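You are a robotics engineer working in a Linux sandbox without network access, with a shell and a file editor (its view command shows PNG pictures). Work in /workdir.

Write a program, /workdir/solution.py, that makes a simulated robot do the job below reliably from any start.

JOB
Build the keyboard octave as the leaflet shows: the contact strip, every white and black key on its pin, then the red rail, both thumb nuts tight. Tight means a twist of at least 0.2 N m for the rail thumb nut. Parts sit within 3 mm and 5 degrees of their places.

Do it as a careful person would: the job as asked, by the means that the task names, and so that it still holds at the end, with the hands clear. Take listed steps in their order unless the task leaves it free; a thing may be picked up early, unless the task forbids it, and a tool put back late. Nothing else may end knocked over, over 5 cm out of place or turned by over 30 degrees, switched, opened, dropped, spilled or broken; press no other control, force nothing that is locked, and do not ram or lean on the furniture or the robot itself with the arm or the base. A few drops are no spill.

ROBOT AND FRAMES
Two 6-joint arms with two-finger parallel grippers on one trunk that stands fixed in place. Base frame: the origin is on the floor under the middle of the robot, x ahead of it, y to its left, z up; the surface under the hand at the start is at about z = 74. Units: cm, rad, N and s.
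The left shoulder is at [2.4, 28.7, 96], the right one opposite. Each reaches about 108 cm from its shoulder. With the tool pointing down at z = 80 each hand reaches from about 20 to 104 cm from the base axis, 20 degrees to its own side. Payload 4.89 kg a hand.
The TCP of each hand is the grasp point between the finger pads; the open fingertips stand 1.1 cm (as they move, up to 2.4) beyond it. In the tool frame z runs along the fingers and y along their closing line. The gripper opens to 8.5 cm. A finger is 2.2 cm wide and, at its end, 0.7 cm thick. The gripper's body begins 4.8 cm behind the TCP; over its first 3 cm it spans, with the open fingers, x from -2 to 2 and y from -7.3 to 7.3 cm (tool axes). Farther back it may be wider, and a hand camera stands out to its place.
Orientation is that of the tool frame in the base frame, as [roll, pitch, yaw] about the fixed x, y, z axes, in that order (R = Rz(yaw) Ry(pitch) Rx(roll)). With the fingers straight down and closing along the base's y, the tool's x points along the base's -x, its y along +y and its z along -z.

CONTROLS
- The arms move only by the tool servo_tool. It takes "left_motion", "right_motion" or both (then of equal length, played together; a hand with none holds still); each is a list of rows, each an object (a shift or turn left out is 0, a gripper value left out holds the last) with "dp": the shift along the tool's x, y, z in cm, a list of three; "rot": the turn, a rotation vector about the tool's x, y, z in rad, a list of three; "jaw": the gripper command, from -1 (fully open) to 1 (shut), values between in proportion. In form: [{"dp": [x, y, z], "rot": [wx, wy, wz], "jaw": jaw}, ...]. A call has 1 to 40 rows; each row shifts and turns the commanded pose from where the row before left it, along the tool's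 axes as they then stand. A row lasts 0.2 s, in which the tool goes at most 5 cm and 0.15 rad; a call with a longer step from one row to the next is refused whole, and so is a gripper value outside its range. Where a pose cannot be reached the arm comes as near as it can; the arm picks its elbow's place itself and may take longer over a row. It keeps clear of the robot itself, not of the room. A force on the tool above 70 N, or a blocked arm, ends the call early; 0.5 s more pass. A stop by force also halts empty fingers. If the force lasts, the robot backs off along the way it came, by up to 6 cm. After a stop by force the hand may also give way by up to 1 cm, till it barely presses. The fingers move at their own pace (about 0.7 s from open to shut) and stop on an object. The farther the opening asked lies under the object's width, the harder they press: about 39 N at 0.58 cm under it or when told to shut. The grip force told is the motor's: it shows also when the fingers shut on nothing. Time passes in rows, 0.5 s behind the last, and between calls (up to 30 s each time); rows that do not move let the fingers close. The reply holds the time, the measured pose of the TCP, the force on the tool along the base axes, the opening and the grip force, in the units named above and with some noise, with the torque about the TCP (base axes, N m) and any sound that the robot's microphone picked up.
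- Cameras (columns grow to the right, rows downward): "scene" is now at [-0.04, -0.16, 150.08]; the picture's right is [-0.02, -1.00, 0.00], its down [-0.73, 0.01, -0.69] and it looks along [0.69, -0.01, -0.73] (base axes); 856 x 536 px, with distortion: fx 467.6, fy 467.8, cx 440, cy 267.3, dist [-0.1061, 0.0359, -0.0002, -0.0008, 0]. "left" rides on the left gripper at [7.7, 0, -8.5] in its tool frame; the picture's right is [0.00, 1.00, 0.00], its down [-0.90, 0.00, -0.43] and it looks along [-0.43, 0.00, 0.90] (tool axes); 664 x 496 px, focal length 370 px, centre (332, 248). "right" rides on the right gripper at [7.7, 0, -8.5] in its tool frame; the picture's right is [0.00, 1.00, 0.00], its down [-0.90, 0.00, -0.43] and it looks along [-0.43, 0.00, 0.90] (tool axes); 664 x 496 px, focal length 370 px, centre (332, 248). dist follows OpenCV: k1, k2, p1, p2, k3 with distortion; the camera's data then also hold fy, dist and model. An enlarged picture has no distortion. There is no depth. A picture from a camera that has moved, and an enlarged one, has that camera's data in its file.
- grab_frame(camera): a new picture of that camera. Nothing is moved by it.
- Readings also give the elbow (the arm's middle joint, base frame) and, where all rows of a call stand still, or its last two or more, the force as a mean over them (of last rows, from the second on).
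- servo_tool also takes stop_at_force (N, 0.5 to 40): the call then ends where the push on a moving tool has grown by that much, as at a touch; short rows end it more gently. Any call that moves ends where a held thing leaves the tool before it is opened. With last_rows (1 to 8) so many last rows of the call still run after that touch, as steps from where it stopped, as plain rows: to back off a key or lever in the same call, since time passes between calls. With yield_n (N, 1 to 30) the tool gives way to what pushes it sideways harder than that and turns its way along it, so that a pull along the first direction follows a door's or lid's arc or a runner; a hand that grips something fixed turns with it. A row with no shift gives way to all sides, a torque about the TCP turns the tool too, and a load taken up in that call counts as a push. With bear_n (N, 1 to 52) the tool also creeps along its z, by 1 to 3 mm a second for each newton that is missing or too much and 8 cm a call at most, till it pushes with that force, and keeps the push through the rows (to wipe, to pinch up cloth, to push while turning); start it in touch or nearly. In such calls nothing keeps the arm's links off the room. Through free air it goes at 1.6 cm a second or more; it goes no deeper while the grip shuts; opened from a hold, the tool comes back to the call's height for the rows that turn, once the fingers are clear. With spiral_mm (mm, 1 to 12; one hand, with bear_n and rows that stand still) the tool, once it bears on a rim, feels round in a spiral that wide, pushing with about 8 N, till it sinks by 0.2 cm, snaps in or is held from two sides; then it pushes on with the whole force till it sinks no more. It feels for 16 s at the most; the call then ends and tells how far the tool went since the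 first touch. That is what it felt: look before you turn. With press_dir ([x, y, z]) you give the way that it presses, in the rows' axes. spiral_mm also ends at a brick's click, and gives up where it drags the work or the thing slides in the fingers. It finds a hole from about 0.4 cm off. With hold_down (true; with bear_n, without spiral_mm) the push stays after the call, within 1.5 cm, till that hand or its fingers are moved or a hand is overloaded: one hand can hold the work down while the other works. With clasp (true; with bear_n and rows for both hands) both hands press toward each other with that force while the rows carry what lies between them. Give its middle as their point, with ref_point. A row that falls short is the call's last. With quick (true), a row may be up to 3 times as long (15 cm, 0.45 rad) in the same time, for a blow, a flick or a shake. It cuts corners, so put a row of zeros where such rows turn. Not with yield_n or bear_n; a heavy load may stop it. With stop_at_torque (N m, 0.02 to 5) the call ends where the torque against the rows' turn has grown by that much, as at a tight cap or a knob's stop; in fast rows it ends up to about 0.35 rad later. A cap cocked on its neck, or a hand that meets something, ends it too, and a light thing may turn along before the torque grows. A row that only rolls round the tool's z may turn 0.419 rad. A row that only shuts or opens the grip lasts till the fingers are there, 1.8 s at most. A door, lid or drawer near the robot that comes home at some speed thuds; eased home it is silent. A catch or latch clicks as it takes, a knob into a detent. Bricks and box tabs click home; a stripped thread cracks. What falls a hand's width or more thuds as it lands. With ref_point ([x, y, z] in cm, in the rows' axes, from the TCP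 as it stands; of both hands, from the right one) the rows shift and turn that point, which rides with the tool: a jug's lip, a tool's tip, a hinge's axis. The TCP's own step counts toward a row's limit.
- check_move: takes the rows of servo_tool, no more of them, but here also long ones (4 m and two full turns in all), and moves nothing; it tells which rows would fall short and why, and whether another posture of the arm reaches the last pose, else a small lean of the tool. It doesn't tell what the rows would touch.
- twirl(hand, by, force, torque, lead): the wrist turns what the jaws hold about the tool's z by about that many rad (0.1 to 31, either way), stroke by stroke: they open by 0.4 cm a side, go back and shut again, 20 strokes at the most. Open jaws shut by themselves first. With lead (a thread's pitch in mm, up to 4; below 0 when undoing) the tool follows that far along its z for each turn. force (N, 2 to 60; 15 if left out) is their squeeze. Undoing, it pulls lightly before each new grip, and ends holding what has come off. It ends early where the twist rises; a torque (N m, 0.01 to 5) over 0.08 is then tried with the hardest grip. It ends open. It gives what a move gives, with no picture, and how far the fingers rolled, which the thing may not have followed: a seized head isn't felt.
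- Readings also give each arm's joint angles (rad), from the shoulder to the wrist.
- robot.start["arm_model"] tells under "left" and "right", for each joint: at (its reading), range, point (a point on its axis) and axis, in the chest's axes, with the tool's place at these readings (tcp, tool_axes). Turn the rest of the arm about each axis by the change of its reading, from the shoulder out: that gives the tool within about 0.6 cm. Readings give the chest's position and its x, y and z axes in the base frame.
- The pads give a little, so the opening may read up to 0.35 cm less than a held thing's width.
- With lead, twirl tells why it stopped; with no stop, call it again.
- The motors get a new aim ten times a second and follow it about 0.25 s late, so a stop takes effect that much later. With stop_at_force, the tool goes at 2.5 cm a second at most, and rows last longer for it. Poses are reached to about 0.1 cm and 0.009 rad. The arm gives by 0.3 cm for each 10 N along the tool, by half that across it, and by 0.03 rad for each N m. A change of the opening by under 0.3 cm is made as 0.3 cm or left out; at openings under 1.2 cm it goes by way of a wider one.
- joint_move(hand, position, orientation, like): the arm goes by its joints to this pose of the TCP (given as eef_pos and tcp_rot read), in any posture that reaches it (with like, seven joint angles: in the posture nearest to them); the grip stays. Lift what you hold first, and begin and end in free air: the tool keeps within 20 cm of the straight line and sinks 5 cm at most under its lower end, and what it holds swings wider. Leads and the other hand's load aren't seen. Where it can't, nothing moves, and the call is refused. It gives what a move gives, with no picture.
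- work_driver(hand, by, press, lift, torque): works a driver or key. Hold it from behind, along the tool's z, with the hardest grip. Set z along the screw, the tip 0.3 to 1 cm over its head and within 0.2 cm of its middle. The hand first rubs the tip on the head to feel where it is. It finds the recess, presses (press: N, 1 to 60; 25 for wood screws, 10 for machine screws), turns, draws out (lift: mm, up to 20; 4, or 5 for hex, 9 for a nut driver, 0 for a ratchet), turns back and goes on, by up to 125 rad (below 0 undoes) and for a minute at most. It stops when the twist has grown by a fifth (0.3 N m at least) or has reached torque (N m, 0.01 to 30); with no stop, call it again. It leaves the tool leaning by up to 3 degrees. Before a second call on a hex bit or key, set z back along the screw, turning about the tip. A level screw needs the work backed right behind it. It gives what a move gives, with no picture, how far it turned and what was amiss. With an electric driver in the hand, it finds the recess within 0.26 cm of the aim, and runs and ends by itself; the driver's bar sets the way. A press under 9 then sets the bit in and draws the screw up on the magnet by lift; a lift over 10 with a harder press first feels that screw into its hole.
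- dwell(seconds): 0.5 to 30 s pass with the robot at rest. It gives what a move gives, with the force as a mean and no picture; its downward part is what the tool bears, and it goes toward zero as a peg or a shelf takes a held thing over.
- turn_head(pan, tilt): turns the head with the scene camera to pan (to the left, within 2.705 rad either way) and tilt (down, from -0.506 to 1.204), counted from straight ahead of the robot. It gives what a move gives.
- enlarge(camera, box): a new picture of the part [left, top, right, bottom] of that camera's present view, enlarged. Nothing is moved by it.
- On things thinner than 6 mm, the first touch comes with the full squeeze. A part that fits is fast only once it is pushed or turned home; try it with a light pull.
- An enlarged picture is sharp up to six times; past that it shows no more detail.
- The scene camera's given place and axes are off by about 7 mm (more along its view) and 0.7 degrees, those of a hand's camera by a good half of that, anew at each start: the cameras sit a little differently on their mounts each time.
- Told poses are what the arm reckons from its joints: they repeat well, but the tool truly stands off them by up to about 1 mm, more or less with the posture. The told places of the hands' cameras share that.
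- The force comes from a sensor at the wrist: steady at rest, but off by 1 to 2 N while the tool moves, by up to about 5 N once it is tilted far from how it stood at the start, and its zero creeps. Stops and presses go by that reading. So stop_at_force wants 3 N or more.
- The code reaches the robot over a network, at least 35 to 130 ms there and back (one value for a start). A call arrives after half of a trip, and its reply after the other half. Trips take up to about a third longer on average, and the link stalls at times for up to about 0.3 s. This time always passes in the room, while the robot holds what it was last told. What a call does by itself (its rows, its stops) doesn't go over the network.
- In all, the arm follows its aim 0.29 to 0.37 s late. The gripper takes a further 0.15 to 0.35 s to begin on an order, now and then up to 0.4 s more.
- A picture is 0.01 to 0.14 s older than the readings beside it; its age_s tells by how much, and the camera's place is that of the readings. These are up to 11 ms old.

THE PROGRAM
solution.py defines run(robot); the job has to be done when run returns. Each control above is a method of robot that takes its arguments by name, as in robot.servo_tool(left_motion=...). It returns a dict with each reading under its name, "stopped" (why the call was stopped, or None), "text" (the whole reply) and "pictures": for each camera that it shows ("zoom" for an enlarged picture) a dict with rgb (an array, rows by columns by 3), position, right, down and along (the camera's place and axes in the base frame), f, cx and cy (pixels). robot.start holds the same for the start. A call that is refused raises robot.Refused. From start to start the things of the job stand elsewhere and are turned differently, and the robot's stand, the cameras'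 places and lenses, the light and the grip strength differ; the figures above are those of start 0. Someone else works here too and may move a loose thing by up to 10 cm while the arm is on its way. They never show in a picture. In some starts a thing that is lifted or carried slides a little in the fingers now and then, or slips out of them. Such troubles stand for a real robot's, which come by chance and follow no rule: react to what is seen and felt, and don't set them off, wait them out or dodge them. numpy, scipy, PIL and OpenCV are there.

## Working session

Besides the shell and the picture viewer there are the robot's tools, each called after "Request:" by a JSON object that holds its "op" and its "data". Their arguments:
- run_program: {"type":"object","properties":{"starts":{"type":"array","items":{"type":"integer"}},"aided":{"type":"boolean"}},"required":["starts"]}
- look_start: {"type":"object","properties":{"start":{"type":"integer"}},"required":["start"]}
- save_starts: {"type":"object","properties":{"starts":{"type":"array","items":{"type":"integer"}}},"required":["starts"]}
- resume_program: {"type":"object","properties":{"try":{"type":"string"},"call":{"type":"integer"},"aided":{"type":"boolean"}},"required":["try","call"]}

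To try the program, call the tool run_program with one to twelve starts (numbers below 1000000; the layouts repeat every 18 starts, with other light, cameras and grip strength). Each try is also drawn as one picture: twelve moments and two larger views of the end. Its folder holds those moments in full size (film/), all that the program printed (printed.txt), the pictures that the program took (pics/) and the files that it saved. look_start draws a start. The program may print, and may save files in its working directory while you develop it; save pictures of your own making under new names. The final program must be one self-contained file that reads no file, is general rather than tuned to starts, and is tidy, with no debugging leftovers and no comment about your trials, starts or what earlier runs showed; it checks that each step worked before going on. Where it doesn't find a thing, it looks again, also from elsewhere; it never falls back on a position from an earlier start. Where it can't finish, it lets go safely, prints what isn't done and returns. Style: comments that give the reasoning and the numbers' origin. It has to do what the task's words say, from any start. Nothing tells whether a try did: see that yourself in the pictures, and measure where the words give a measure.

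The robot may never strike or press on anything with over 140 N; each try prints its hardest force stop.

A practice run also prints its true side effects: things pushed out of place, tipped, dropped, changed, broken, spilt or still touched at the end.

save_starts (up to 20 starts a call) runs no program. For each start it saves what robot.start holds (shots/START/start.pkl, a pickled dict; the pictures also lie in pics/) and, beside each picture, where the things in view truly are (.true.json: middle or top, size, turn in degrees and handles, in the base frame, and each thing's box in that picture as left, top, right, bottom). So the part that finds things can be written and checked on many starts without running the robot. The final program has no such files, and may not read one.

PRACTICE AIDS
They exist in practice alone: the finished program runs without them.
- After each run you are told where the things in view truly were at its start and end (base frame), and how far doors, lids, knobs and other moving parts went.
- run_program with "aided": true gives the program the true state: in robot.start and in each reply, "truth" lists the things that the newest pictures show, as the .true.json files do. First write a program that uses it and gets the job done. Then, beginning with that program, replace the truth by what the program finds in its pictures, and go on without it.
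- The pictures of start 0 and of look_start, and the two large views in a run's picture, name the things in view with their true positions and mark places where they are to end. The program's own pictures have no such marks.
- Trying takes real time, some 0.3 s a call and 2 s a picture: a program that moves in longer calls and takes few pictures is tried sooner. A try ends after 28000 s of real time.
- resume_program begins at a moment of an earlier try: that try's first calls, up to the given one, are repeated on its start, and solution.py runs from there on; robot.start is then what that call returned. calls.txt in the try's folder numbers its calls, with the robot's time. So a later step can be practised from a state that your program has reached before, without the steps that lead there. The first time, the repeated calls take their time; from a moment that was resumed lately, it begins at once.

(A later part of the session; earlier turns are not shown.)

```bash
cd /workdir && cat src/40_vision.py src/45_find.py
```

```text
# ----------------------------------------------------------------------------
# Vision. Colour templates propose where parts lie; their shapes are then fitted
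# to the edges in one or more pictures, which gives poses to about half a mm.
# ----------------------------------------------------------------------------

USUAL_MAT = (4.4, 4.7, 4.9)     # the mat's log colour at the cameras' usual exposure
FAINT, STRONG = 0.035, 0.2      # contrast per pixel: just above the grain, and a plain edge


class View:
    """A picture without distortion, and the hands that may stand in its way.
    The camera's mount is a Body, so that a fit can correct it like any other."""

    def __init__(self, picture, mount, hands=()):
        axes = np.column_stack([picture["right"], picture["down"], picture["along"]])
        self.told = rigid(picture["position"], Rotation.from_matrix(axes).as_rotvec())
        self.mount, self.hands = mount, list(hands)
        self.focal = picture["f"]
        self.centre = np.array([picture["cx"], picture["cy"]]) - 0.5    # pixel middles are whole numbers
        self.size = np.array(picture["rgb"].shape[1::-1])
        # In logarithms a contrast is the same in any light; the 25 keeps the grain of dark areas down.
        self.image = cv2.GaussianBlur(np.log(picture["rgb"].astype(np.float32) + 25), (0, 0), 0.7)
        # Colours are counted from the blue mat's, which takes out exposure and colour cast.
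        sample = self.image[::4, ::4].reshape(-1, 3)
        mat = sample[(sample[:, 2] - sample[:, 0] > 0.25) & (sample[:, 2] > sample[:, 1] + 0.05)]
        self.image -= np.median(mat, 0) if len(mat) > 200 else np.float32(USUAL_MAT)

    @property
    def pose(self):
        return self.told @ self.mount.pose

    def project(self, points):
        seen = carry(inv(self.pose), points)
        return seen[..., :2] / np.maximum(seen[..., 2:], 0.1) * self.focal + self.centre

    def colours(self, pixels):
        pixels = pixels.astype(np.float32)
        return cv2.remap(self.image, pixels[..., 0], pixels[..., 1], cv2.INTER_LINEAR,
                         borderMode=cv2.BORDER_REPLICATE)

    def sees(self, points, bodies=()):
        pixels = self.project(points)
        seen = ((pixels > 3) & (pixels < self.size - 4)).all(1)
        for body in [*self.hands, *bodies]:
            back = inv(body.pose)
            local, eye = carry(back, points[seen]), carry(back, self.pose[:3, 3])
            # Only lines that pass through the body's bounding sphere need the exact test.
            near = norm(np.cross(unit(local - eye), body.shape.middle - eye), axis=1) < body.shape.radius
            if near.any():
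                seen[np.flatnonzero(seen)[near]] = ~body.shape.hides(local[near], eye)
        return seen


class Outline:
    """The edges of a body that a view shows."""

    def __init__(self, view, body, others=()):
        self.view, self.body, shape = view, body, body.shape
        toward = carry(inv(body.pose), view.pose[:3, 3]) - shape.points
        front, other_front = (toward * shape.faces).sum(1) > 0, (toward * shape.others).sum(1) > 0
        rim = front != other_front
        crease = front & other_front & (shape.is_mark | ((shape.faces * shape.others).sum(1) < 0.6))
        chosen = np.flatnonzero(rim | crease)
        chosen = chosen[view.sees(carry(body.pose, shape.points[chosen]), [body, *others])]
        # Beside a face seen edge-on, a crease cannot be told from the rim and would count twice.
        pixels = view.project(carry(body.pose, shape.points[chosen]))
        chosen = chosen[rim[chosen] | (KDTree(pixels[rim[chosen]]).query(pixels)[0] > 3.5)]
        self.points, self.steps = shape.points[chosen], shape.steps[chosen]
        self.outward = (shape.faces + shape.others)[chosen]
        self.is_rim, self.is_mark = rim[chosen], shape.is_mark[chosen]

    def measure(self, reach):
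        """The contrast across each edge point, in half pixels out to the reach
        on both sides, and how the point shifts with the body's and the camera's pose."""
        view, pose = self.view, self.body.pose
        self.pixels = view.project(carry(pose, self.points))
        along = view.project(carry(pose, self.points + self.steps)) - self.pixels
        self.length, along = norm(along, axis=1), unit(along)
        across = along[:, ::-1] * [1, -1]
        outward = view.project(carry(pose, self.points + 0.1 * self.outward)) - self.pixels
        across *= np.where((across * outward).sum(1) < 0, -1, 1)[:, None]
        line = self.pixels[:, None] + np.arange(-reach - 1, reach + 1.1, 0.5)[:, None] * across[:, None]
        width = np.minimum(self.length / 3, 1.5)[:, None, None] * along[:, None]
        self.profile = sum(view.colours(line + k * width) for k in (-1, 0, 1)) / 3
        self.contrast = norm(self.profile[:, 2:] - self.profile[:, :-2], axis=2)

        relative = inv(view.pose) @ pose
        seen = carry(relative, self.points)
        slope = np.c_[across, -(across * seen[:, :2]).sum(1) / seen[:, 2]] * view.focal / seen[:, 2:]
        own = slope @ relative[:3, :3]
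        self.by_body = np.c_[own, np.cross(self.points, own)]
        self.by_mount = -np.c_[slope, np.cross(seen, slope)]
        return self

    def offsets(self, reach):
        """Pixels from each edge point to the best edge near it, and that edge's weight."""
        contrast = self.measure(reach).contrast
        before, here, after = contrast[:, :-2], contrast[:, 1:-1], contrast[:, 2:]
        distance = np.arange(-reach, reach + 0.1, 0.5)
        merit = ((here >= before) & (here > after) & (here > FAINT)) * np.minimum(here, STRONG)
        best = np.arange(len(here)), (merit * np.exp(-0.5 * (distance / (0.6 * reach)) ** 2)).argmax(1)
        bend = np.minimum(before[best] - 2 * here[best] + after[best], -1e-6)
        offset = distance[best[1]] + 0.25 * np.clip((before[best] - after[best]) / bend, -1, 1)
        return offset, merit[best] / STRONG * np.minimum(self.length / 3, 1)


def outlines(views, bodies, others=()):
    found = [Outline(view, body, [b for b in [*bodies, *others] if b is not body])
             for view in views for body in bodies]
    return [outline for outline in found if len(outline.points)]


def fit(views, slack, others=(), reaches=(6, 4, 3, 2, 2)):
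    """Shift bodies (and camera mounts) until their edges lie on the pictures'.
    slack maps each to the uncertainty of its present pose: 3 shifts, 3 turns."""
    column = {body: slice(6 * i, 6 * i + 6) for i, body in enumerate(slack)}
    expected = {body: body.pose for body in slack}
    stiffness = np.concatenate(list(slack.values())) ** -2.0
    for turn, reach in enumerate(reaches):
        if turn % 3 == 0:
            lines = outlines(views, [body for body in slack if body.shape], others)
        if not lines:
            return
        slopes, offsets, weights = [], [], []
        for line in lines:
            offset, weight = line.offsets(reach)
            slope = np.zeros((len(offset), len(stiffness)))
            slope[:, column[line.body]] = line.by_body
            if line.view.mount in column:
                slope[:, column[line.view.mount]] = line.by_mount
            slopes.append(slope), offsets.append(offset), weights.append(weight)
        slope, offset, weight = map(np.concatenate, (slopes, offsets, weights))
        drift = np.concatenate([difference(expected[body], body.pose) for body in slack])
        change = np.zeros(len(stiffness))
        for _ in range(5):      # reweighted least squares: stray edges count ever less
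            weighted = slope.T * weight / (1 + ((slope @ change - offset) / (0.3 * reach)) ** 2)
            change = np.linalg.solve(weighted @ slope + np.diag(stiffness), weighted @ offset - stiffness * drift)
        for body in slack:
            body.pose = shifted(body.pose, change[column[body]])


def snap(views, body, motions, others=(), likeness=None):
    """Give the body the one of these small motions (rows of shift and turn in its
    own axes) that puts most of its outline on edges and its own colour inside."""
    total = np.zeros(len(motions))
    for line in outlines(views, [body], others):
        shifts = line.measure(1).by_body @ motions.T
        reach = int(np.clip(abs(shifts).max(), 2, 70))
        contrast = np.minimum(line.measure(reach).contrast, STRONG)
        # An edge counts from up to three pixels away, ever less, so that none falls between two motions.
        gain = np.max([cv2.dilate(contrast, np.ones((1, 2 * k + 1))) * (1 - k / 8) for k in range(1, 7)], 0)
        gain *= np.where(line.is_rim | line.is_mark, 1, 0.4)[:, None]
        if likeness:
            gain += 0.005 * line.is_rim[:, None] * np.cumsum(likeness(line.profile[:, 1:-1]) - 0.5, axis=1)
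        index = np.clip(np.rint(2 * (shifts + reach)).astype(int) + 1, 0, gain.shape[1] - 1)
        total += line.length @ np.take_along_axis(gain, index, 1)
    body.pose = shifted(body.pose, motions[total.argmax()])


def level_motions(pose, along, across, turn):
    """A grid of level shifts and turns about the vertical, in the pose's axes."""
    up = pose[2, :3]
    side = unit(np.cross(up, [1, 0, 0]))
    grid = box(*(np.linspace(-span, span, n) for span, n in ((along, 13), (across, 15), (turn, 13))))
    return np.c_[grid[:, :2] @ [np.cross(side, up), side], grid[:, 2:] * up]



def looseness(pose, shift, rise, turn, tilt):
    """Uncertainties along and about the level and the vertical, in a pose's own axes."""
    upright = abs(pose[2, :3]) > 0.7
    return np.r_[np.where(upright, rise, shift), np.where(upright, turn, tilt)]

@dataclass(eq=False)
class Family:
    """Parts of one colour and size. hue turns red, green and blue into a number
    that ramp spans from the surroundings' value to the parts' own; each probe is
    an (x, y) on a part followed by one beside it. Parts are gripped at one of the
    stations along them (the best first), with the fingertips depth below their top.
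    symmetry is how many turns about the vertical leave a part the same."""
    name: str
    shapes: tuple
    hue: callable
    ramp: tuple
    probes: list
    stations: tuple = (0,)
    depth: float = 0.75
    symmetry: int = 1

    def likeness(self, colours):
        return np.clip((self.hue(*np.moveaxis(colours, -1, 0)) - self.ramp[0]) / np.diff(self.ramp)[0], 0, 1)


def bar_probes(stations, beside, end):
    return ([(x, 0, x, side * beside) for x in stations for side in (-1, 1)]
            + [(side * (end - 0.8), 0, side * (end + 1.8), 0) for side in (-1, 1, -1, 1)])


# Counted from the mat, log colours are about: white (1.05, 0.75, 0.5), wood (0.8, 0.4, 0.05),
# black (-0.7, -1, -1.2), green (-0.4, 0, -0.6), red (0.7, -0.7, -1) and brass (0.6, 0, -0.9).
WHITES = Family("white key", (RIGHT_NOTCHED, TWICE_NOTCHED, LEFT_NOTCHED),
                lambda r, g, b: np.minimum(b - 1.5 * np.maximum(r - b - 0.55, 0), r - 0.3), (0.05, 0.3),
                bar_probes(range(-6, 7, 2), 2.6, 7.5), stations=(1, -0.6, 2.6, 4.2, -5))
BLACKS = Family("black key", (BLACK_KEY,), lambda r, g, b: -np.maximum(r - 0.2, b + 0.3), (0.1, 0.5),
                bar_probes(range(-4, 5, 2), 2.6, 5.05), stations=(0, -1.6, 1, -3.2, 4))
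STRIPS = Family("contact strip", (STRIP,), lambda r, g, b: g - 0.6 * r - 0.4 * b, (0.05, 0.2),
                [(side * 8.8, y, side * x, 4 * y) for side in (-1, 1) for x in (8.8, 11) for y in (-0.5, 0.5)],
                stations=(0, 2, -2), depth=0.55, symmetry=2)
RAILS = Family("rail", (RAIL,), lambda r, g, b: r - g, (0.45, 0.7), bar_probes(range(-8, 9, 4), 2.3, 11),
               stations=(0, 1.2, -1.2, 3, -3, 5, -5, 7, -7), symmetry=2)
NUTS = Family("thumb nut", (NUT,), lambda r, g, b: np.minimum(g - b, r - g + 0.3), (0.45, 0.7),
              [(0.7 * x, 0.7 * y, 2.4 * x, 2.4 * y) for x, y, _ in circle(0, 0, 0, 1, 8)], depth=1.1, symmetry=8)
# The chassis' plate mirrors the room, bright or dark; it shows as a rectangle that is not blue.
PLATES = Family("chassis", (CHASSIS,), lambda r, g, b: np.maximum(abs(g - r), abs(b - g)), (0.08, 0.18),
                [(7 * side, y, 9.5 * side, y) for side in (-1, 1) for y in (-7, -2.5, 2.5, 7)]
                + [(x, 10.5 * side, x, 12.5 * side) for side in (-1, 1) for x in (-6, -3, 0, 3)])


@dataclass(eq=False)
class Part(Body):
    family: Family

    @property
    def axis(self):
        """A pose in the part's middle that has its heading and pitch, but no roll."""
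        return rigid(self.middle, (0, 0, heading(self.pose))) @ rot_y(-np.arcsin(self.pose[2, 0]))

    @property
    def roll(self):
        return np.arctan2(self.pose[2, 1], self.pose[2, 2])

    @property
    def quarter(self):
        """Which of its long faces is up: 0 for the top, else in quarter turns from there."""
        return round(self.roll / (np.pi / 2))


CELL = 0.25     # of the maps that pictures are turned into


def map_points(area, height, cell=CELL):
    """Points of a level grid over area = (x from, x to, y from, y to)."""
    x, y = np.meshgrid(np.arange(*area[:2], cell), np.arange(*area[2:], cell))
    return np.dstack([x, y, np.full(x.shape, height)])


def proposals(view, family, area, height):
    """Level poses at which the family's probes answer well, as (answer, pose), the best first."""
    points, coarse = map_points(area, height), map_points(area, height, 4 * CELL)
    size = points.shape[1::-1]
    seen = view.sees(coarse.reshape(-1, 3)).reshape(coarse.shape[:2])
    seen = cv2.resize(seen.astype(np.float32), size) > 0.5
    hue = cv2.GaussianBlur(family.likeness(view.colours(view.project(points))), (0, 0), 0.8)
    margin = int(14 / CELL)
    hue = np.pad(np.where(seen, hue, 0.3), margin, constant_values=0.3)    # hidden: no verdict
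    probes = np.reshape(family.probes, (-1, 2, 2))
    best, best_yaw = np.zeros(seen.shape, np.float32), np.zeros(seen.shape)
    for yaw in [0] if family is NUTS else np.radians(np.arange(0, 180, 4)):
        cells = np.rint(probes @ rot_z(yaw)[:2, :2].T / CELL).astype(int) + margin
        answer = 0
        for pair in cells:
            on, beside = (hue[j:j + size[1], i:i + size[0]] for i, j in pair)
            answer = answer + on - beside
        answer = cv2.blur(answer / len(cells), (3, 3)) * seen
        best_yaw[answer > best] = yaw
        best = np.maximum(best, answer)
    found = []
    while best.max() > 0.3 and len(found) < 20:
        # A sure answer is a plateau; take its middle.
        _, patches = cv2.connectedComponents((best > best.max() - 0.02).astype(np.uint8))
        patch = patches == patches.flat[best.argmax()]
        cell = np.argwhere(patch)[norm(points[patch] - points[patch].mean(0), axis=1).argmin()]
        pose = rigid(points[tuple(cell)], (0, 0, best_yaw[tuple(cell)]))
        found.append((best.max(), pose))
        local = abs(carry(inv(pose), points))
        best[patch | ((local[..., 0] < family.shapes[0].radius + 1) & (local[..., 1] < 1.8))] = 0
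    return found


def evidence(views, body, others=()):
    """How well the pictures bear a body out: a sum over its edges for comparing
    guesses, and the share of its rim that lies on an edge."""
    total, backed, rim = 0.0, 0.0, 0.0
    for line in outlines(views, [body], others):
        offset, weight = line.offsets(1.5)
        clear = np.minimum(line.contrast[:, 2:-2].max(1) / STRONG, 1) * (weight > 0) * np.exp(-(offset / 1.5) ** 2)
        # Rims and holes have to show; a crease between two faces may be too faint.
        total += line.length @ np.where(line.is_rim | line.is_mark, clear - 0.3, 0.5 * clear - 0.05)
        backed += (line.length * line.is_rim) @ (clear > 0.25)
        rim += line.length @ line.is_rim
    return total, backed / max(rim, 30)


def pocket_evidence(view, key, others):
    """A white key's head is hollow underneath, which tells its bottom from its top:
    the pocket is 0.1 to 0.2 darker than the tail, the top of the head is not."""
    pocket, tail = (carry(key.pose, box(x, (-0.3, 0.3), [0])) for x in ((-6, -5, -4), (-2, -1, 0)))
    facing = unit(view.pose[:3, 3] - pocket[0]) @ -key.pose[:3, 2]
    if facing < 0.15 or not view.sees(np.r_[pocket, tail], others).all():
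        return 0.0
    darker = np.diff(view.colours(view.project(np.array([pocket, tail]))).mean((1, 2)))[0]
    return 100 * np.clip(darker / 0.05 - 1, -1, 1)


def meeting_point(eyes, points):
    """The point nearest to the lines of sight from the eyes through the points."""
    across = [np.eye(3) - np.outer(ray, ray) for ray in unit(np.subtract(points, eyes))]
    return np.linalg.solve(sum(across), sum(a @ eye for a, eye in zip(across, eyes)))


def triangulate(views, part, others, span, likeness):
    """Match the part to each view by itself, then put it where the lines of sight meet."""
    ends, turn = [], part.family is not NUTS
    for view in views:
        seen = Body(part.shape, part.pose)
        snap([view], seen, level_motions(seen.pose, *span[:2], span[2] * turn), others, likeness)
        fit([view], {seen: looseness(seen.pose, 1, 0.3, 0.1 if turn else 0.001, 0.02)}, others, reaches=(3, 2, 2))
        ends.append(carry(seen.pose, part.shape.middle + [(-3, 0, 0), (3, 0, 0)]))
    back, front = (meeting_point([view.pose[:3, 3] for view in views], points) for points in zip(*ends))
    pose = rigid(turn=np.cross(part.pose[:3, 0], unit(front - back)) * turn) @ part.pose
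    part.pose = rigid((back + front) / 2 - carry(pose, part.shape.middle)) @ pose
    fit(views, {part: [1, 1, 1, 0.15, 0.1, 0.1]}, others)


def identify(views, family, shapes, axis, others):
    """The kind and pose that best explain two views near a rough axis, or None.
    A wide search over the four faces comes first, then a narrow one over finer rolls."""
    is_key, merits = family.symmetry == 1, {}
    for rolls, span, likeness in ((4, (2, 1.5, 0.25), family.likeness), (12, (0.9, 0.8, 0.06), None)):
        turns = box([0], (0, np.pi), np.arange(rolls) * 2 * np.pi / rolls) if is_key else np.zeros((1, 3))
        for shape, (_, yaw, roll) in itertools.product(shapes, turns):
            part = Part(shape, axis @ rot_z(yaw) @ rot_x(roll) @ rigid(-shape.middle), family)
            triangulate(views, part, others, span, likeness)
            # Any three long edges look much alike, and a key seldom rests on an edge.
            merits[part] = evidence(views, part, others)[0] * (1 - 0.2 * np.sin(2 * part.roll) ** 2)
            if family is WHITES:
                merits[part] += sum(pocket_evidence(view, part, others) for view in views)
        best = max(merits, key=merits.get)
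        axis = best.axis
    return best if evidence(views, best, others)[1] > 0.6 else None


def blueness(colours):
    """1 where the hue is the mat's, in light or shadow."""
    return (abs(np.diff(colours)) < 0.13).all(-1).astype(np.uint8)


def find_mat(view, area, height):
    """The middle of the blue mat, which parts may cut into several patches."""
    blue = blueness(view.colours(view.project(map_points(area, height))))
    patches = cv2.findContours(cv2.erode(blue, np.ones((5, 5))), cv2.RETR_EXTERNAL, cv2.CHAIN_APPROX_NONE)[0]
    patches = [patch for patch in patches if cv2.contourArea(patch) * CELL ** 2 > 150]
    if not patches:
        raise Trouble("the mat is not in view")
    return np.array(cv2.minAreaRect(np.vstack(patches))[0]) * CELL + area[::2]


def find_chassis(view, area, height):
    """The chassis, standing at that height; a rectangle alone leaves open which way round."""
    guesses = [Body(CHASSIS, pose @ rot_z(yaw))
               for _, pose in proposals(view, PLATES, area, height)[:3] for yaw in (0, np.pi)]
    for guess in guesses:
        snap([view], guess, level_motions(guess.pose, 2, 2, 0.1))
        fit([view], {guess: looseness(guess.pose, 1, 0.01, 0.1, 0.001)}, reaches=(3, 2, 2))
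    best = max(guesses, key=lambda guess: evidence([view], guess)[0], default=None)
    if best is None or evidence([view], best)[1] < 0.55:
        raise Trouble("the chassis is not in view")
    return best


def calibrate(views, chassis):
    """Find a hand camera's mount and the chassis together, from several views."""
    mount, corners = views[0].mount, CHASSIS.solids[0]
    apparent = []
    for view in views:
        guess = Body(CHASSIS, chassis.pose)
        snap([view], guess, level_motions(guess.pose, 1.5, 1.5, 0.04))
        fit([view], {guess: [1, 1, 1, 0.02, 0.02, 0.05]}, reaches=(8, 6, 4, 3, 2, 2))
        apparent.append(carry(inv(view.pose) @ guess.pose, corners))
    slack = {chassis: np.array([1, 1, 0.1, 0.0003, 0.0003, 0.05]), mount: np.array([0.4] * 3 + [0.007] * 3)}

    def misses(change):
        seen = [carry(inv(view.told @ shifted(mount.pose, change[6:])) @ shifted(chassis.pose, change[:6]), corners)
                for view in views]
        return np.r_[np.ravel(np.subtract(seen, apparent)) / 0.15, change / np.concatenate(list(slack.values()))]

    for body, change in zip(slack, np.split(least_squares(misses, np.zeros(12)).x, 2)):
        body.pose = shifted(body.pose, change)
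    fit(views, slack, reaches=(3, 2, 2, 2))
    if evidence(views, chassis)[1] < 0.75:
        raise Trouble("a hand camera's views of the chassis do not agree")
```

```bash
cd /workdir && cat src/50_bench.py src/55_grips.py
```

```text
# ----------------------------------------------------------------------------
# The bench: what lies where, and where each part belongs.
# ----------------------------------------------------------------------------

TABLE_Z = 74.0                  # as stated for the surface under the hands
BOARD_THICKNESS = 1.05
# These four are in the frame of the mat, which covers all but a rim of a wooden board.
MAT = Shape([box((-16.6, 16.6), (-38.6, 38.6), (-0.05, 0))], spacing=1.0)
BOARD = Shape([box((-17, 17), (-39, 39), (-BOARD_THICKNESS, 0))], spacing=0.5)
TABLE = Shape([box((-60, 60), (-90, 90), (-20, -BOARD_THICKNESS))], spacing=200)
BACKDROP = Shape([box((27.5, 60), (-60, 25), (-BOARD_THICKNESS, 28))], spacing=200)     # kept free for the leaflet


@dataclass(eq=False)
class Seat:
    """A part's place in the chassis' frame. entry is how far above it the part
    meets the tips of its pins, drop how much of that it may slide down by itself."""
    name: str
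    family: Family
    shape: Shape
    pose: np.ndarray
    entry: float
    drop: float


def key_seat(name, family, shape, pin, hole):
    return Seat(name, family, shape, rigid((PIN_X - hole, pin * PIN_PITCH, 1.0)), 1.8, 1.1)


# The leaflet's order. As on any keyboard C and F are notched on the right, E and B on the left.
SEATS = ([Seat("contact strip", STRIPS, STRIP, rigid((1.69, 0, 0), (0, 0, np.pi / 2)), 1.55, 0.7)]
         + [key_seat("white key " + note, WHITES, WHITES.shapes[kind], 6 - 2 * i, 6.5)
            for i, (note, kind) in enumerate(zip("CDEFGAB", (0, 1, 2, 0, 1, 1, 2)))]
         + [key_seat(f"black key {note} sharp", BLACKS, BLACK_KEY, pin, 4.06)
            for note, pin in zip("CDFGA", (5, 3, -1, -3, -5))]
         + [Seat("rail", RAILS, RAIL, rigid((POST[0], 0, 2.85), (0, 0, np.pi / 2)), 2.25, 1.0)]
         # A nut slides onto its stud until 0.6 above the rail, where the thread begins.
         + [Seat(side + " thumb nut", NUTS, NUT, rigid((POST[0], sign * POST[1], 3.75)), 1.35, 0.9)
            for side, sign in (("left", 1), ("right", -1))])
STEPS = (STRIPS, WHITES, BLACKS, RAILS, NUTS)


class Bench:
    def __init__(self, chassis, mat):
        self.chassis, self.mat = chassis, mat
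        self.loose, self.filled = [], []        # parts that lie about, and seats that are done

    def in_seat(self, seat):
        return Body(seat.shape, self.chassis.pose @ seat.pose)

    def open_seats(self, family):
        return [seat for seat in SEATS if seat.family is family and seat not in self.filled]

    def missing(self, family):
        return len(self.open_seats(family)) - sum(part.family is family for part in self.loose)

    def assembly(self):
        return [self.chassis, *map(self.in_seat, self.filled)]

    def things(self, without=None):
        return [Body(BOARD, self.mat.pose), *self.assembly(), *(part for part in self.loose if part is not without)]

    def obstacles(self, without=None):
        return [Body(TABLE, self.mat.pose), Body(BACKDROP, self.mat.pose), *self.things(without)]

    def area(self):
        """Where parts may lie: the board, and the table within 14 cm of it up to the leaflet."""
        x, y = self.mat.pose[:2, 3]
        return x - 31, x + 27, y - 53, y + 53

    def explains(self, view, point, bodies):
        """Whether the line of sight through a point passes close by one of the bodies."""
        ray = view.pose[:3, 3] - point
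        points = point + np.outer(np.arange(-2, 2.1, 0.25), ray / ray[2])
        return any(body.shape.gap(carry(inv(body.pose), points)).min() < 0.4 for body in bodies)

    def lay(self, part):
        """The surface under a part tells its height and tilt more exactly than two views do."""
        axis, square = part.axis, part.quarter * np.pi / 2
        pitch = np.arcsin(axis[2, 0])
        part.pose = (axis @ rot_y(pitch if abs(pitch) < 0.03 else 0)
                     @ rot_x(square if abs(part.roll - square) < 0.15 else part.roll) @ rigid(-part.shape.middle))
        points = carry(inv(self.mat.pose) @ part.pose, part.shape.hull)
        on_board = (abs(points[:, :2]) < BOARD.corners.max(0)[:2] - 0.2).all(1)
        sunk = (-BOARD_THICKNESS * ~on_board - points[:, 2]).max()
        if part.family in (STRIPS, RAILS) and sunk < -0.6:
            sunk += BOARD_THICKNESS         # these two are laid out on sticks as thick as the board
        if abs(sunk) < 0.5:
            part.pose = raised(part.pose, sunk)


# ----------------------------------------------------------------------------
# Grips. All that a shape allows are listed once, the plainest first; a plan is
# the first of them that is in reach and clear of everything, at both ends.
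# ----------------------------------------------------------------------------

APPROACH = 5.0      # the hand comes in straight from this far, after a last look


@dataclass(eq=False)
class Grip:
    pose: np.ndarray    # of the tool in the part's frame, with the fingers shut on it
    width: float
    quarter: int        # which face of the part the hand comes from
    cost: float


@lru_cache(maxsize=None)
def grips(family, shape, quarter):
    """Ways to hold a shape from above while the given face is up. Leaning about the
    closing line keeps the pads flat on the part, and gains reach: 6 cm at 15 degrees."""
    lying = rot_x(quarter * np.pi / 2) @ rigid(-shape.middle)
    points = carry(lying, Shape(shape.solids, spacing=0.1).points)
    aims = [(rigid((station, 0, 0)) @ rot_z(spin), 0.3 * rank) for rank, station in enumerate(family.stations)
            for spin in np.arange(0, 6.2, 2 * np.pi / max(family.symmetry, 2))]
    if family is BLACKS and quarter % 2:
        # Close behind the board no finger fits beside such a key, but its raised part fits the jaws lengthwise.
        aims += [(rigid((-1, -quarter * out, 0)) @ rot_z(spin), 3 + out)
                 for out in np.arange(1.2, 2.8, 0.1) for spin in (np.pi / 2, -np.pi / 2)]
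    found = []
    for (aim, cost), lean, deeper in itertools.product(aims, np.arange(-4, 5) * 0.15, (0, 0.2, -0.15)):
        tool = aim @ rot_y(lean) @ DOWN
        x, y, z = carry(inv(tool), points).T
        if (abs(x) < 0.9).any():
            tip = z[abs(x) < 1.1].min() + (family.depth + deeper) / np.cos(lean)
            # The width has to be the same if the pads land 0.2 farther either way.
            sure, maybe = (y[(abs(x) < half) & (z < tip - 0.1)] for half in (0.9, 1.3))
            if len(sure) and np.ptp(maybe) - 0.25 < np.ptp(sure) < FULL_OPEN - 0.7:
                width = np.ptp(sure)
                pose = inv(lying) @ tool @ rigid((0, sure.min() + width / 2, tip - tip_reach(width)))
                found.append(Grip(pose, width, quarter, cost + 4 * abs(lean) + 4 * abs(deeper)))
    return sorted(found, key=lambda grip: grip.cost)


@dataclass(eq=False)
class Pick:
    """A grip on a lying part. With a slant the hand comes in a little askew,
    and the part, being light, rolls square to the pads as they shut."""
    arm: Arm
    part: Part
    grip: Grip
    slant: float
    play: float         # between each open pad and the part

    @property
    def opening(self):
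        return min(self.grip.width + 2 * self.play, FULL_OPEN)

    @property
    def pose(self):
        pads = rigid((0, 0, tip_reach(self.grip.width) - 0.3))
        return self.part.pose @ self.grip.pose @ pads @ rot_x(self.slant) @ inv(pads)

    def reachable(self):
        pose = self.pose
        return self.arm.reaches(pose) and self.arm.reaches(backed_off(pose, APPROACH), raised(pose, 3), spare=0.3)

    def clear_of(self, obstacles):
        """The fingers need more room while they go down than where they only close."""
        hands = [hand_at(self.pose, self.opening), hand_at(self.pose, self.grip.width)]
        return clear(hands, obstacles, 0.08) and clear([hand_at(backed_off(self.pose, 0.3), self.opening)],
                                                       [self.part, *obstacles], 0.2)


def picks(arms, part):
    """The picks that are in reach, the plainest first."""
    options = []
    for arm, grip in itertools.product(arms, grips(part.family, part.shape, part.quarter)):
        far = norm(part.middle - arm.shoulder) / 30
        options += [(grip.cost + far + 8 * abs(slant) + (play < 0.5), Pick(arm, part, grip, slant, play))
                    for slant in (0, 0.12, -0.12, 0.24, -0.24) for play in (0.6, 0.35)]
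    return (pick for _, pick in sorted(options, key=lambda option: option[0]) if pick.reachable())


RELEASE = 0.25      # each pad opens this far in the seat, where the next key is close by


def release_height(bench, seat, tool, width):
    """The lowest height above its seat at which the fingers can let go of a part, or None."""
    for height in np.arange(0, seat.drop + 0.01, 0.1):
        hands = [hand_at(raised(tool, height), width + 2 * play) for play in (0, RELEASE)]
        if clear(hands, bench.obstacles(), 0.07):
            return height
    return None


def seating(bench, arm, grip, seat):
    """The way round (a pose in the chassis' frame) in which a part so held can go in, or None."""
    options = []
    for turn in np.arange(seat.family.symmetry) * 2 * np.pi / seat.family.symmetry:
        tool = bench.chassis.pose @ seat.pose @ rot_z(turn) @ grip.pose
        # From the robot's side the camera looks along a key to its hole, and sees the chassis beyond.
        # Nor is a white key pressed home at its head, which overhangs the bar.
        sees_hole = tool[0, 0] < 0.3 and grip.pose[0, 3] > -4 or seat.family is RAILS
        if sees_hole and arm.reaches(tool, raised(tool, seat.entry + 2.5)):
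            options.append((tool[0, 0], turn, tool))
    for _, turn, tool in sorted(options, key=lambda option: option[0]):
        if release_height(bench, seat, tool, grip.width) is not None:
            return seat.pose @ rot_z(turn)
    return None


def direct_plan(bench, arms, part):
    """A pick, a seat and the way round for a part that can go straight in, or None."""
    if part.quarter:
        return None
    seats = [seat for seat in bench.open_seats(part.family) if seat.shape is part.shape]
    seats.sort(key=lambda seat: norm(bench.in_seat(seat).middle - part.middle))
    obstacles, ways = bench.obstacles(part), lru_cache(maxsize=None)(seating)
    for pick in picks(arms, part):
        seat = next((seat for seat in seats if ways(bench, pick.arm, pick.grip, seat) is not None), None)
        if seat and pick.clear_of(obstacles):
            return pick, seat, ways(bench, pick.arm, pick.grip, seat)
    return None


def free_spots(bench, overview, part, quarter):
    """Poses of a part on bare mat with room for the fingers, the handiest first:
    near the front, where both arms reach, and pointing the way it will go in."""
    lying = rot_x(quarter * np.pi / 2) @ rigid(-part.shape.middle)
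    lying = raised(lying, -carry(lying, part.shape.corners)[:, 2].min())
    grid = box(np.arange(-12, 13, 2), np.arange(-34, 35, 2), np.arange(-3, 5) * np.pi / 4)
    cost = np.hypot(grid[:, 0] + 9, (grid[:, 1] + bench.mat.pose[1, 3]) / 2) / 6 + abs(grid[:, 2])
    room = box(np.linspace(-1, 1, 21) * (part.shape.radius + 0.5), np.linspace(-2.6, 2.6, 9), [0])
    things = [thing for thing in bench.things(part) if thing.shape is not BOARD]
    for x, y, yaw in grid[cost.argsort()]:
        spot = bench.mat.pose @ rigid((x, y, 0), (0, 0, yaw))
        if (blueness(overview.colours(overview.project(carry(spot, room)[None]))).mean() > 0.93
                and clear([Body(part.shape, spot @ lying)], things, 2.0)):
            yield spot @ lying


def put_down_plan(bench, overview, arms, arm, part, grip):
    """Where a part so held can be laid, such that the next step with it will work; or None."""
    obstacles = bench.obstacles(part)
    for spot in itertools.islice(free_spots(bench, overview, part, grip.quarter), 300):
        tool = spot @ grip.pose
        if (arm.reaches(tool, backed_off(tool, APPROACH))
                and clear([hand_at(tool, grip.width), hand_at(tool, grip.width + 1)], obstacles, 0.03)
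                and (grip.quarter or direct_plan(bench, arms, Part(part.shape, spot, part.family)))):
            return spot
    return None


def handover_plan(bench, overview, arms, part):
    """For a key on its side or back: a pick, the other hand's grip a quarter turn nearer
    its top, and a pose low over the mat where both hands lean 45 degrees to their own side."""
    quarter = part.quarter - np.sign(part.quarter)
    seconds = [grip for grip in grips(part.family, part.shape, quarter) if grip.cost < 1.5]
    obstacles = bench.obstacles(part)
    for pick in picks(arms, part):
        giver, taker = sorted(arms, key=lambda arm: arm is not pick.arm)
        hand = hand_at(pick.grip.pose, pick.grip.width + 1.2)
        if pick.grip.width > 3 or not pick.clear_of(obstacles):
            continue
        for second in (grip for grip in seconds if hand.gap(hand_at(grip.pose, grip.width + 1.2)) > 1.5):
            for spot in itertools.islice(free_spots(bench, overview, part, quarter), 40):
                pose = raised(spot, 4.5) @ rot_x((part.quarter - quarter) * np.pi / 4)
                tools = pose @ pick.grip.pose, pose @ second.pose
                if all(tool[1, 2] * arm.side < -0.5 and arm.reaches(tool, backed_off(tool, APPROACH))
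                       and clear([hand_at(tool, 4)], obstacles, 1.2) for arm, tool in zip((giver, taker), tools)):
                    return pick, Pick(taker, part, second, 0, 0.6), pose
    return None


def stroke_plan(bench, arms, seat):
    """The arm, grip and range of headings that turn a nut fastest. A hand that
    has to lean to get there circles about the stud, in shorter and slower strokes."""
    options = []
    for arm, grip in itertools.product(arms, grips(NUTS, NUT, 0)):
        lean, nut = np.arcsin(grip.pose[0, 2]), bench.in_seat(seat)
        if grip.pose[1, 1] > 0.99 and lean > -0.01 and np.isclose(grip.cost, 4 * lean):
            middle, half = arm.radial(nut.middle), 0.0
            while half < 2.6 and arm.reaches(*(raised(nut.pose, 0.7) @ rot_z(middle + side * (half + 0.1)) @ grip.pose
                                               for side in (-1, 1))):
                half += 0.1
            turn = 0.14 if lean > 0.01 else 0.3     # per row; only a pure roll may go faster
            # Each stroke also costs about 4 s for opening and shutting.
            options.append((half / (4 * half * 0.2 / turn + 4), arm, grip, middle + half, middle - half, turn))
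    speed, *plan = max(options, key=lambda option: option[0])
    if speed == 0:
        raise Trouble(f"the {seat.name} is out of reach")
    return plan
```

```bash
cd /workdir && cat src/60_job.py
```

```text
# ----------------------------------------------------------------------------
# The job
# ----------------------------------------------------------------------------

TIGHT = 0.3         # N m; half as much again as asked, and under the 0.4 at which the pads ride off a nut
PITCH = 0.1         # of the studs' thread
# Where to try next when a part lands on its pins: the camera is least sure along x.
NUDGES = ((0, 0), (0.15, 0), (-0.15, 0), (0, 0.08), (0, -0.08), (0.3, 0), (-0.3, 0))


class Job:
    def __init__(self, robot):
        self.robot = robot
        self.arms = [Arm(robot, "left"), Arm(robot, "right")]
        self.head = Body(None, np.eye(4))       # the head camera's mount
        self.bench = self.overview = None
        self.doubted = []                       # (family, pose) of parts to look at again
        self.grip = None                        # on the part that is being carried

    # ------------------------------------------------------------------ moving

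    def park(self, arm):
        if norm(difference(arm.pose, arm.home)) > 1:
            self.go(arm, arm.home, None if arm.load else 0)

    def travel(self, arm, goal, opening=None):
        """Only one hand is over the bench, unless the other holds something out."""
        for other in self.arms:
            if other is not arm and not other.load:
                self.park(other)
        self.go(arm, goal, opening)

    def go(self, arm, goal, opening):
        """Up, across and down: as low as passes clear, so that what slips out does not fall far."""
        obstacles = self.bench.obstacles() if self.bench else []
        obstacles += [body for other in self.arms if other is not arm
                      for body in other.bodies(other.pose, other.opening)]
        for back, top in itertools.product((0, 12), TABLE_Z + np.array([0, 9, 10.5, 12, 14, 17, 22, 28])):
            # Rising a little toward the robot keeps a stretched arm in reach.
            first, last = (rigid(max(top - pose[2, 3], 0) * np.array([-0.2, 0, 1])) @ pose for pose in (arm.pose, goal))
            way = [first, rigid((-back, 0, 0)) @ first, rigid((-back, 0, 0)) @ last, last]
            poses = [pose for a, b in zip(way, way[1:]) for pose in arm.path(a, b, 2, 0.15)]
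            if all(clear(arm.bodies(pose, max(arm.opening, opening or 0)), obstacles, 1.1) for pose in poses):
                break
        else:
            raise Trouble(f"the {arm.name} arm finds no clear way")
        goals = [pose for pose in way if not np.allclose(pose, arm.pose)]
        arm.move(*goals, goal, opening=opening, step=3 if arm.load else 4.5)

    # ----------------------------------------------------------------- looking

    def head_view(self, area):
        """An enlarged head picture of an area of the table, with both hands out of the way."""
        for arm in self.arms:
            self.park(arm)
        whole = View(self.robot.grab_frame(camera="scene")["pictures"]["scene"], self.head)
        pixels = whole.project(box(area[:2], area[2:], (TABLE_Z, TABLE_Z + 6))).clip(0, whole.size)
        reply = self.robot.enlarge(camera="scene", box=[int(n) for n in np.r_[pixels.min(0), pixels.max(0)]])
        self.overview = View(reply["pictures"]["zoom"], self.head, [hand_at(arm.pose, 0) for arm in self.arms])
        return self.overview

    def hand_view(self, arm, target, distance, yaw, asides=(0,), lean=0.0):
        """A hand picture of the target, from the first of these angles aside that has room."""
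        obstacles = self.bench.obstacles()
        for aside in asides:
            for pose in arm.viewpoints(target, distance, yaw, aside, lean):
                if clear([hand_at(pose, 0)], obstacles, 1.5):
                    self.travel(arm, pose, 0)
                    return arm.look()
        return None

    def find_bench(self):
        """Find the mat and the chassis, and true up all three cameras on the chassis."""
        within_reach, top = (45, 115, -62, 62), TABLE_Z + BOARD_THICKNESS
        for pan, tilt in ((0, 0.76), (0.35, 0.85), (-0.35, 0.85), (0, 0.6)):
            self.robot.turn_head(pan=pan, tilt=tilt)
            try:
                view = self.head_view(within_reach)
                x, y = find_mat(view, within_reach, top)
                chassis = find_chassis(view, (x - 17, x + 17, y - 39, y + 39), top + PLATE_THICKNESS)
                self.bench = Bench(chassis, Body(MAT, rigid((x, y, top), (0, 0, heading(chassis.pose)))))
                seen = chassis.pose
                for arm in self.arms:
                    angles = ((0, 0.35, 0), (0, -0.35, 0), (-1.1 * arm.side, 0, 0), (0.5 * arm.side, 0, 0.4))
                    views = [self.hand_view(arm, seen[:3, 3], 29, yaw, [aside], lean) for yaw, aside, lean in angles]
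                    calibrate([view for view in views if view], chassis)
            except Trouble as trouble:
                print("Looking again:", trouble)
                continue
            # What the head saw moves with the chassis.
            correction, mat = chassis.pose @ inv(seen), self.bench.mat
            self.head.pose = inv(view.told) @ correction @ view.pose
            mat.pose = correction @ mat.pose
            snap([view], mat, level_motions(mat.pose, 1, 1, 0.03), [chassis], blueness)
            return
        raise Trouble("the chassis was not found")

    def nearest_arm(self, point):
        return min(self.arms, key=lambda arm: norm(point - arm.shoulder))

    def inspect(self, family, spot):
        """Look at a spot from both sides, and put the part that lies there on the map."""
        bench, arm, views, seen = self.bench, self.nearest_arm(spot[:3, 3]), [], []
        radial = arm.radial(spot[:3, 3])
        yaw = radial if family is NUTS else radial + wrap(2 * (heading(spot) - radial)) / 2
        for side in (arm.side, -arm.side):
            x, y, z = target = spot[:3, 3]
            view = self.hand_view(arm, target, 21 + 0.7 * family.shapes[0].radius, yaw, side * np.array([0.42, 0.25, 0.1]))
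            found = [pose for _, pose in (proposals(view, family, (x - 15, x + 15, y - 15, y + 15), z) if view else [])
                     if norm(pose[:3, 3] - target) < 6 and not bench.explains(view, pose[:3, 3], bench.loose)]
            if not found:
                return []
            spot = min(found, key=lambda pose: norm(pose[:3, 3] - target))
            views.append(view), seen.append(spot)
        turn = heading(seen[0]) + wrap(2 * (heading(seen[1]) - heading(seen[0]))) / 4
        axis = rigid((seen[0][:3, 3] + seen[1][:3, 3]) / 2, (0, 0, turn))
        shapes = [shape for shape in family.shapes if any(seat.shape is shape for seat in bench.open_seats(family))]
        others = [thing for thing in bench.things() if thing.gap(Body(shapes[0], axis)) < 4]
        part = identify(views, family, shapes, axis, others)
        if part and all(norm(part.middle - thing.middle) > 1 for thing in bench.things()):
            bench.lay(part)
            bench.loose.append(part)
        return views

    def sweep(self):
        """Hand pictures from straight above that cover the whole bench."""
        x, y, z = self.bench.mat.pose[:3, 3]
        targets = [np.array([x + ahead, y + aside, z]) for aside in (36, 12, -12, -36) for ahead in (-14, 11)]
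        views = [self.hand_view(self.nearest_arm(target), target, 38, 0) for target in targets]
        return [view for view in views if view]

    def survey(self, family):
        """Search until the family is complete: where a part was last, then with the head, then with the hands."""
        bench, spots, close_views = self.bench, [], []
        while self.doubted:
            self.inspect(*self.doubted.pop())
        for look in (lambda: [self.head_view(bench.area())], list, self.sweep, list, list):
            if bench.missing(family) <= 0:
                break
            for view, kind in itertools.product(look(), STEPS):
                if bench.missing(kind) > 0:
                    spots += [(answer, kind, pose, view)
                              for answer, pose in proposals(view, kind, bench.area(), TABLE_Z + 2.3)]
            chosen = []
            for _, kind, pose, view in sorted(spots, key=lambda spot: -spot[0]):
                rivals = [other[:3, 3] for same, other in chosen if same is kind]
                if (len(rivals) < bench.missing(kind) and all(norm(pose[:3, 3] - other) > 2 for other in rivals)
                        and not bench.explains(view, pose[:3, 3], bench.assembly() + bench.loose)):
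                    chosen.append((kind, pose))
            for kind, pose in sorted(chosen, key=lambda spot: spot[1][1, 3]):
                close_views += self.inspect(kind, pose)
                spots = [spot for spot in spots if spot[1] is not kind or norm(spot[2][:3, 3] - pose[:3, 3]) > 2]
        if len(close_views) > 20:       # enough of them show the board's edge, which keys lie close to
            snap(close_views, bench.mat, level_motions(bench.mat.pose, 0.9, 0.9, 0.015), bench.loose, blueness)
            fit(close_views, {bench.mat: looseness(bench.mat.pose, 0.3, 0.01, 0.005, 1e-4)}, bench.loose, (2, 2))

    # ---------------------------------------------------------------- handling

    def doubt(self, part):
        if part in self.bench.loose:
            self.bench.loose.remove(part)
        self.doubted.append((part.family, rigid((*part.middle[:2], TABLE_Z + 2.3), (0, 0, heading(part.pose)))))

    def take(self, pick):
        """Make sure that the part is still where it was, and grip it."""
        arm, part, face = pick.arm, pick.part, rot_x(pick.grip.quarter * np.pi / 2)
        self.travel(arm, backed_off(pick.pose, APPROACH), pick.opening)
        others = self.bench.things(part) + [hand_at(other.pose, other.opening) for other in self.arms if other.load]
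        view, expected = arm.look(), part.middle
        snap([view], part, level_motions(face, 1.5, 0.5, 0.04), others)
        fit([view], {part: looseness(face, 0.5, 0.01, 0.05, 0.003)}, others, (4, 3, 2, 2))
        pose = pick.pose
        try:
            if evidence([view], part, others)[1] < 0.55 or norm(part.middle - expected) > 0.8:
                raise Trouble(f"a {part.family.name} is not where it was")
            arm.feel(backed_off(pose, 2.5), pose, force=5, step=0.4)
            if norm(arm.pose[:3, 3] - pose[:3, 3]) > 0.3:
                raise Trouble(f"something is in the way of a {part.family.name}")
            arm.set_jaws(0)
            if not -0.4 < arm.opening - pick.grip.width < 0.25:     # the pads give by up to 0.35
                raise Trouble(f"the fingers missed a {part.family.name}")
        except Trouble:
            if part in self.bench.loose:
                self.doubt(part)
            raise
        if part in self.bench.loose:
            self.bench.loose.remove(part)
        arm.load, arm.held, self.grip = part, inv(pick.grip.pose), pick.grip

    def pick_up(self, pick):
        self.take(pick)
        pick.arm.move(raised(pick.arm.pose, 3), step=1, rest=0)

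    def let_go(self, arm, play):
        arm.load = None
        arm.set_jaws(self.grip.width + 2 * play)

    def put_down(self, arm):
        """Lay the held part on a free spot of the mat."""
        part = arm.load
        spot = put_down_plan(self.bench, self.overview, self.arms, arm, part, self.grip)
        if spot is None:
            raise Trouble(f"there is no room to lay a {part.family.name} down")
        self.travel(arm, raised(spot, 3) @ inv(arm.held))
        self.measure_load(arm)
        arm.feel(raised(spot, 1.5) @ inv(arm.held), raised(spot, -0.2) @ inv(arm.held), force=4, step=0.2)
        self.let_go(arm, 0.5)
        self.doubt(part)
        arm.move(backed_off(arm.pose, APPROACH), step=1.5, rest=0)

    def turn_over(self, first, second, pose):
        """Pass a key from one hand to the other, which holds it a quarter turn nearer upright."""
        giver = first.arm
        self.pick_up(first)
        self.travel(giver, pose @ inv(giver.held))
        self.measure_load(giver)
        self.take(second)
        giver.load = None
        giver.set_jaws(first.grip.width + 1.2)
        giver.move(backed_off(giver.pose, APPROACH + 2), step=1.5, rest=0)
        self.put_down(second.arm)

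    def prepare(self, parts):
        """None of these parts can go straight in: turn one upright, or lay it somewhere handier."""
        view = self.head_view(self.bench.area())
        for part in parts:
            plan = part.quarter and handover_plan(self.bench, view, self.arms, part)
            if plan:
                return self.turn_over(*plan)
            obstacles = self.bench.obstacles(part)
            for pick in itertools.islice((pick for pick in picks(self.arms, part) if pick.clear_of(obstacles)), 20):
                if put_down_plan(self.bench, view, self.arms, pick.arm, part, pick.grip) is not None:
                    self.pick_up(pick)
                    return self.put_down(pick.arm)
        for part in parts:
            self.doubt(part)
        raise Trouble("no part can be gripped as it lies")

    # -------------------------------------------------------------- assembling

    def measure_load(self, arm):
        """See how the part sits in the fingers. The pads fix it across, but it may slide or tip between them."""
        view, part = arm.look(), arm.load
        in_tool = Body(part.shape, part.pose)
        slid = Body(part.shape, part.pose)
        across = abs(arm.held[1, :3]) > 0.7
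        motions = box(np.linspace(-1.2, 1.2, 13), np.linspace(-0.9, 0.9, 13), np.linspace(-0.25, 0.25, 21))
        motions = np.c_[motions[:, :2] @ arm.held[[0, 2], :3], motions[:, 2:] * arm.held[1, :3]]
        snap([view], slid, motions)
        fit([view], {slid: np.r_[np.where(across, 0.1, 0.5), np.where(across, 0.1, 0.01)]})
        upright = abs(part.pose[2, :3]) > 0.7
        fit([view], {in_tool: np.r_[np.where(upright, 0.01, 0.2), np.where(across, 0.002, 0.01)]})
        merits = [evidence([view], body) for body in (in_tool, slid)]
        best = int(merits[1][0] > 1.15 * merits[0][0] + 10)
        if merits[best][1] < 0.5:
            raise Trouble(f"the {part.family.name} in the hand does not look right")
        part.pose = (in_tool, slid)[best].pose
        arm.held = inv(arm.pose) @ part.pose
        return view

    def insert(self, arm, seat, place):
        """Lower the held part onto its pins, until it is down or the fingers have no more room."""
        bench, chassis = self.bench, self.bench.chassis

        def tool(height, nudge=(0, 0)):
            return chassis.pose @ rigid((*nudge, height)) @ place @ inv(arm.held)

        self.travel(arm, tool(seat.entry + 2))
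        for nudge in (None, *NUDGES):
            # One picture shows both the part and the chassis, so most of the camera's error cancels.
            view = self.measure_load(arm)
            fit([view], {chassis: looseness(chassis.pose, 0.2, 0.005, 0.005, 1e-4)}, [arm.load, *bench.assembly()[1:]])
            lowest = release_height(bench, seat, tool(0), self.grip.width)
            if lowest is None or not arm.reaches(tool(0), spare=0.3):
                raise Trouble(f"the {seat.name} has slid too far in the fingers")
            if nudge:
                arm.feel(tool(seat.entry + 0.3, nudge), tool(lowest, nudge), force=5, step=0.13)
                if arm.load.middle[2] - bench.in_seat(seat).middle[2] < min(lowest + 0.4, seat.drop) + 0.1 or (
                        seat.family is NUTS and arm.load.middle[2] - bench.in_seat(seat).middle[2] < seat.drop):
                    return tool(0)
            arm.move(tool(seat.entry + 0.5), step=1)
        raise Trouble(f"the {seat.name} does not go onto its pins")

    def press_home(self, arm, seat, tool):
        """Touch the part's top with shut fingers: that pushes it down and tells whether it is down."""
        arm.move(raised(tool, seat.family.depth + 2), step=1.5, rest=0)
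        arm.set_jaws(0)
        touched = arm.feel(raised(tool, seat.family.depth - 0.6), force=5, step=0.2)
        height = hand_at(arm.pose, 0).gap(self.bench.in_seat(seat))
        arm.move(raised(arm.pose, 3), step=1.5, rest=0)
        return touched and -0.3 < height < (0.6 if seat.family is STRIPS else 0.2)

    def twist(self, arm, axis):
        """The torque about a vertical axis, as the mean of a few readings."""
        torques = []
        for _ in range(3):
            reply = arm.note(self.robot.dwell(seconds=0.5))
            lever = (arm.pose[:3, 3] - axis) / 100
            torques.append(reply[arm.name + "_ft_torque"][2] + np.cross(lever, reply[arm.name + "_force"])[2])
        return np.mean(torques)

    def screw_down(self, seat):
        """Run the nut down in strokes with a light grip, then tighten it slowly with a firm one."""
        arm, grip, start, end, turn = stroke_plan(self.bench, self.arms, seat)
        nut, wide = self.bench.in_seat(seat), grip.width + 1

        def sweep(first, last, sink=0.0):
            parts = np.linspace(0, 1, int(abs(last - first) / turn) + 2)[1:]
            return [raised(nut.pose, sink * (1 - part)) @ rot_z(first + part * (last - first)) @ grip.pose
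                    for part in parts]

        def now():
            """The hand's heading about the stud; it never is half a turn from the middle of its range."""
            return (start + end) / 2 + wrap(heading(inv(nut.pose) @ arm.pose @ inv(grip.pose)) - (start + end) / 2)

        lead = PITCH * (start - end) / (2 * np.pi) + 0.03
        top = raised(nut.pose, lead) @ rot_z(start) @ grip.pose
        self.travel(arm, raised(top, 3.5), wide)
        arm.feel(top, force=5, step=0.4)
        # The nut has 6.3 turns to go; fingers that roll round it lose a few more.
        for _ in range(int(11 * 2 * np.pi / (start - end))):
            arm.set_jaws(grip.width - 0.2)
            if arm.opening < grip.width - 0.3:
                raise Trouble(f"the {seat.name} is not on its stud")
            resisted = arm.play(sweep(start, end, lead), stop_at_torque=0.12)
            arm.set_jaws(wide)
            arm.play(sweep(now(), start, -lead)[:-1] + [top] if False else [raised(p, lead) for p in sweep(now(), start)])
            if resisted:
                idle = self.twist(arm, nut.middle)
                arm.set_jaws(0)
                for angle in np.arange(start, max(start - 1.0, end), -0.08)[1:]:
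                    arm.play([raised(nut.pose, lead) @ rot_z(angle) @ grip.pose])
                    loaded = self.twist(arm, nut.middle)
                    if loaded - idle > TIGHT:
                        break
                arm.set_jaws(wide)
                if loaded - self.twist(arm, nut.middle) > TIGHT - 0.05:
                    return arm, arm.pose
                arm.play([raised(p, lead) for p in sweep(now(), start)])
        raise Trouble(f"the {seat.name} does not get tight")

    def fit_one(self, family):
        """Bring one part of the family into its seat, or one step nearer to it."""
        bench = self.bench
        if bench.missing(family) > 0:
            self.survey(family)
        parts = sorted((part for part in bench.loose if part.family is family),
                       key=lambda part: norm(part.middle - bench.chassis.middle))
        if not parts:
            raise Trouble(f"no {family.name} is to be seen")
        plan = next(filter(None, (direct_plan(bench, self.arms, part) for part in parts)), None)
        if plan is None:
            return self.prepare(parts)
        pick, seat, place = plan
        arm = pick.arm
        self.pick_up(pick)
        tool = self.insert(arm, seat, place)
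        self.let_go(arm, RELEASE)
        if family is NUTS:
            arm.move(raised(arm.pose, 3), step=1.5, rest=0)
            arm, tool = self.screw_down(seat)
        if not self.press_home(arm, seat, tool):
            self.doubt(pick.part)
            raise Trouble(f"the {seat.name} did not go down")
        bench.filled.append(seat)

    def recover(self):
        """Get both hands empty and clear of the work."""
        for arm in self.arms:
            arm.note(self.robot.dwell(seconds=0.5))
            if arm.load and arm.opening < self.grip.width - 0.5:
                self.doubt(arm.load)
                arm.load = None
            if not arm.load and 0.5 < arm.opening < FULL_OPEN - 1:
                arm.set_jaws(arm.opening + 0.6)
            if arm.pose[2, 3] < TABLE_Z + 13:
                arm.move(raised(arm.pose, 3), step=1, rest=0)
        for arm in self.arms:
            if arm.load:
                self.put_down(arm)

    def build(self):
        self.find_bench()
        for family in STEPS:
            setbacks = 0
            while self.bench.open_seats(family):
                try:
                    self.fit_one(family)
                except Trouble as trouble:
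                    print("Trying again:", trouble)
                    self.recover()
                    setbacks += 1
                    if setbacks > 5:
                        raise


def run(robot):
    job = Job(robot)
    try:
        job.build()
    except Trouble as trouble:
        print("Giving up:", trouble)
    for arm in job.arms:
        job.park(arm)
    undone = [seat.name for seat in SEATS if not job.bench or seat not in job.bench.filled]
    print("Not done: " + ", ".join(undone) if undone else "The octave is built and both nuts are tight.")
```

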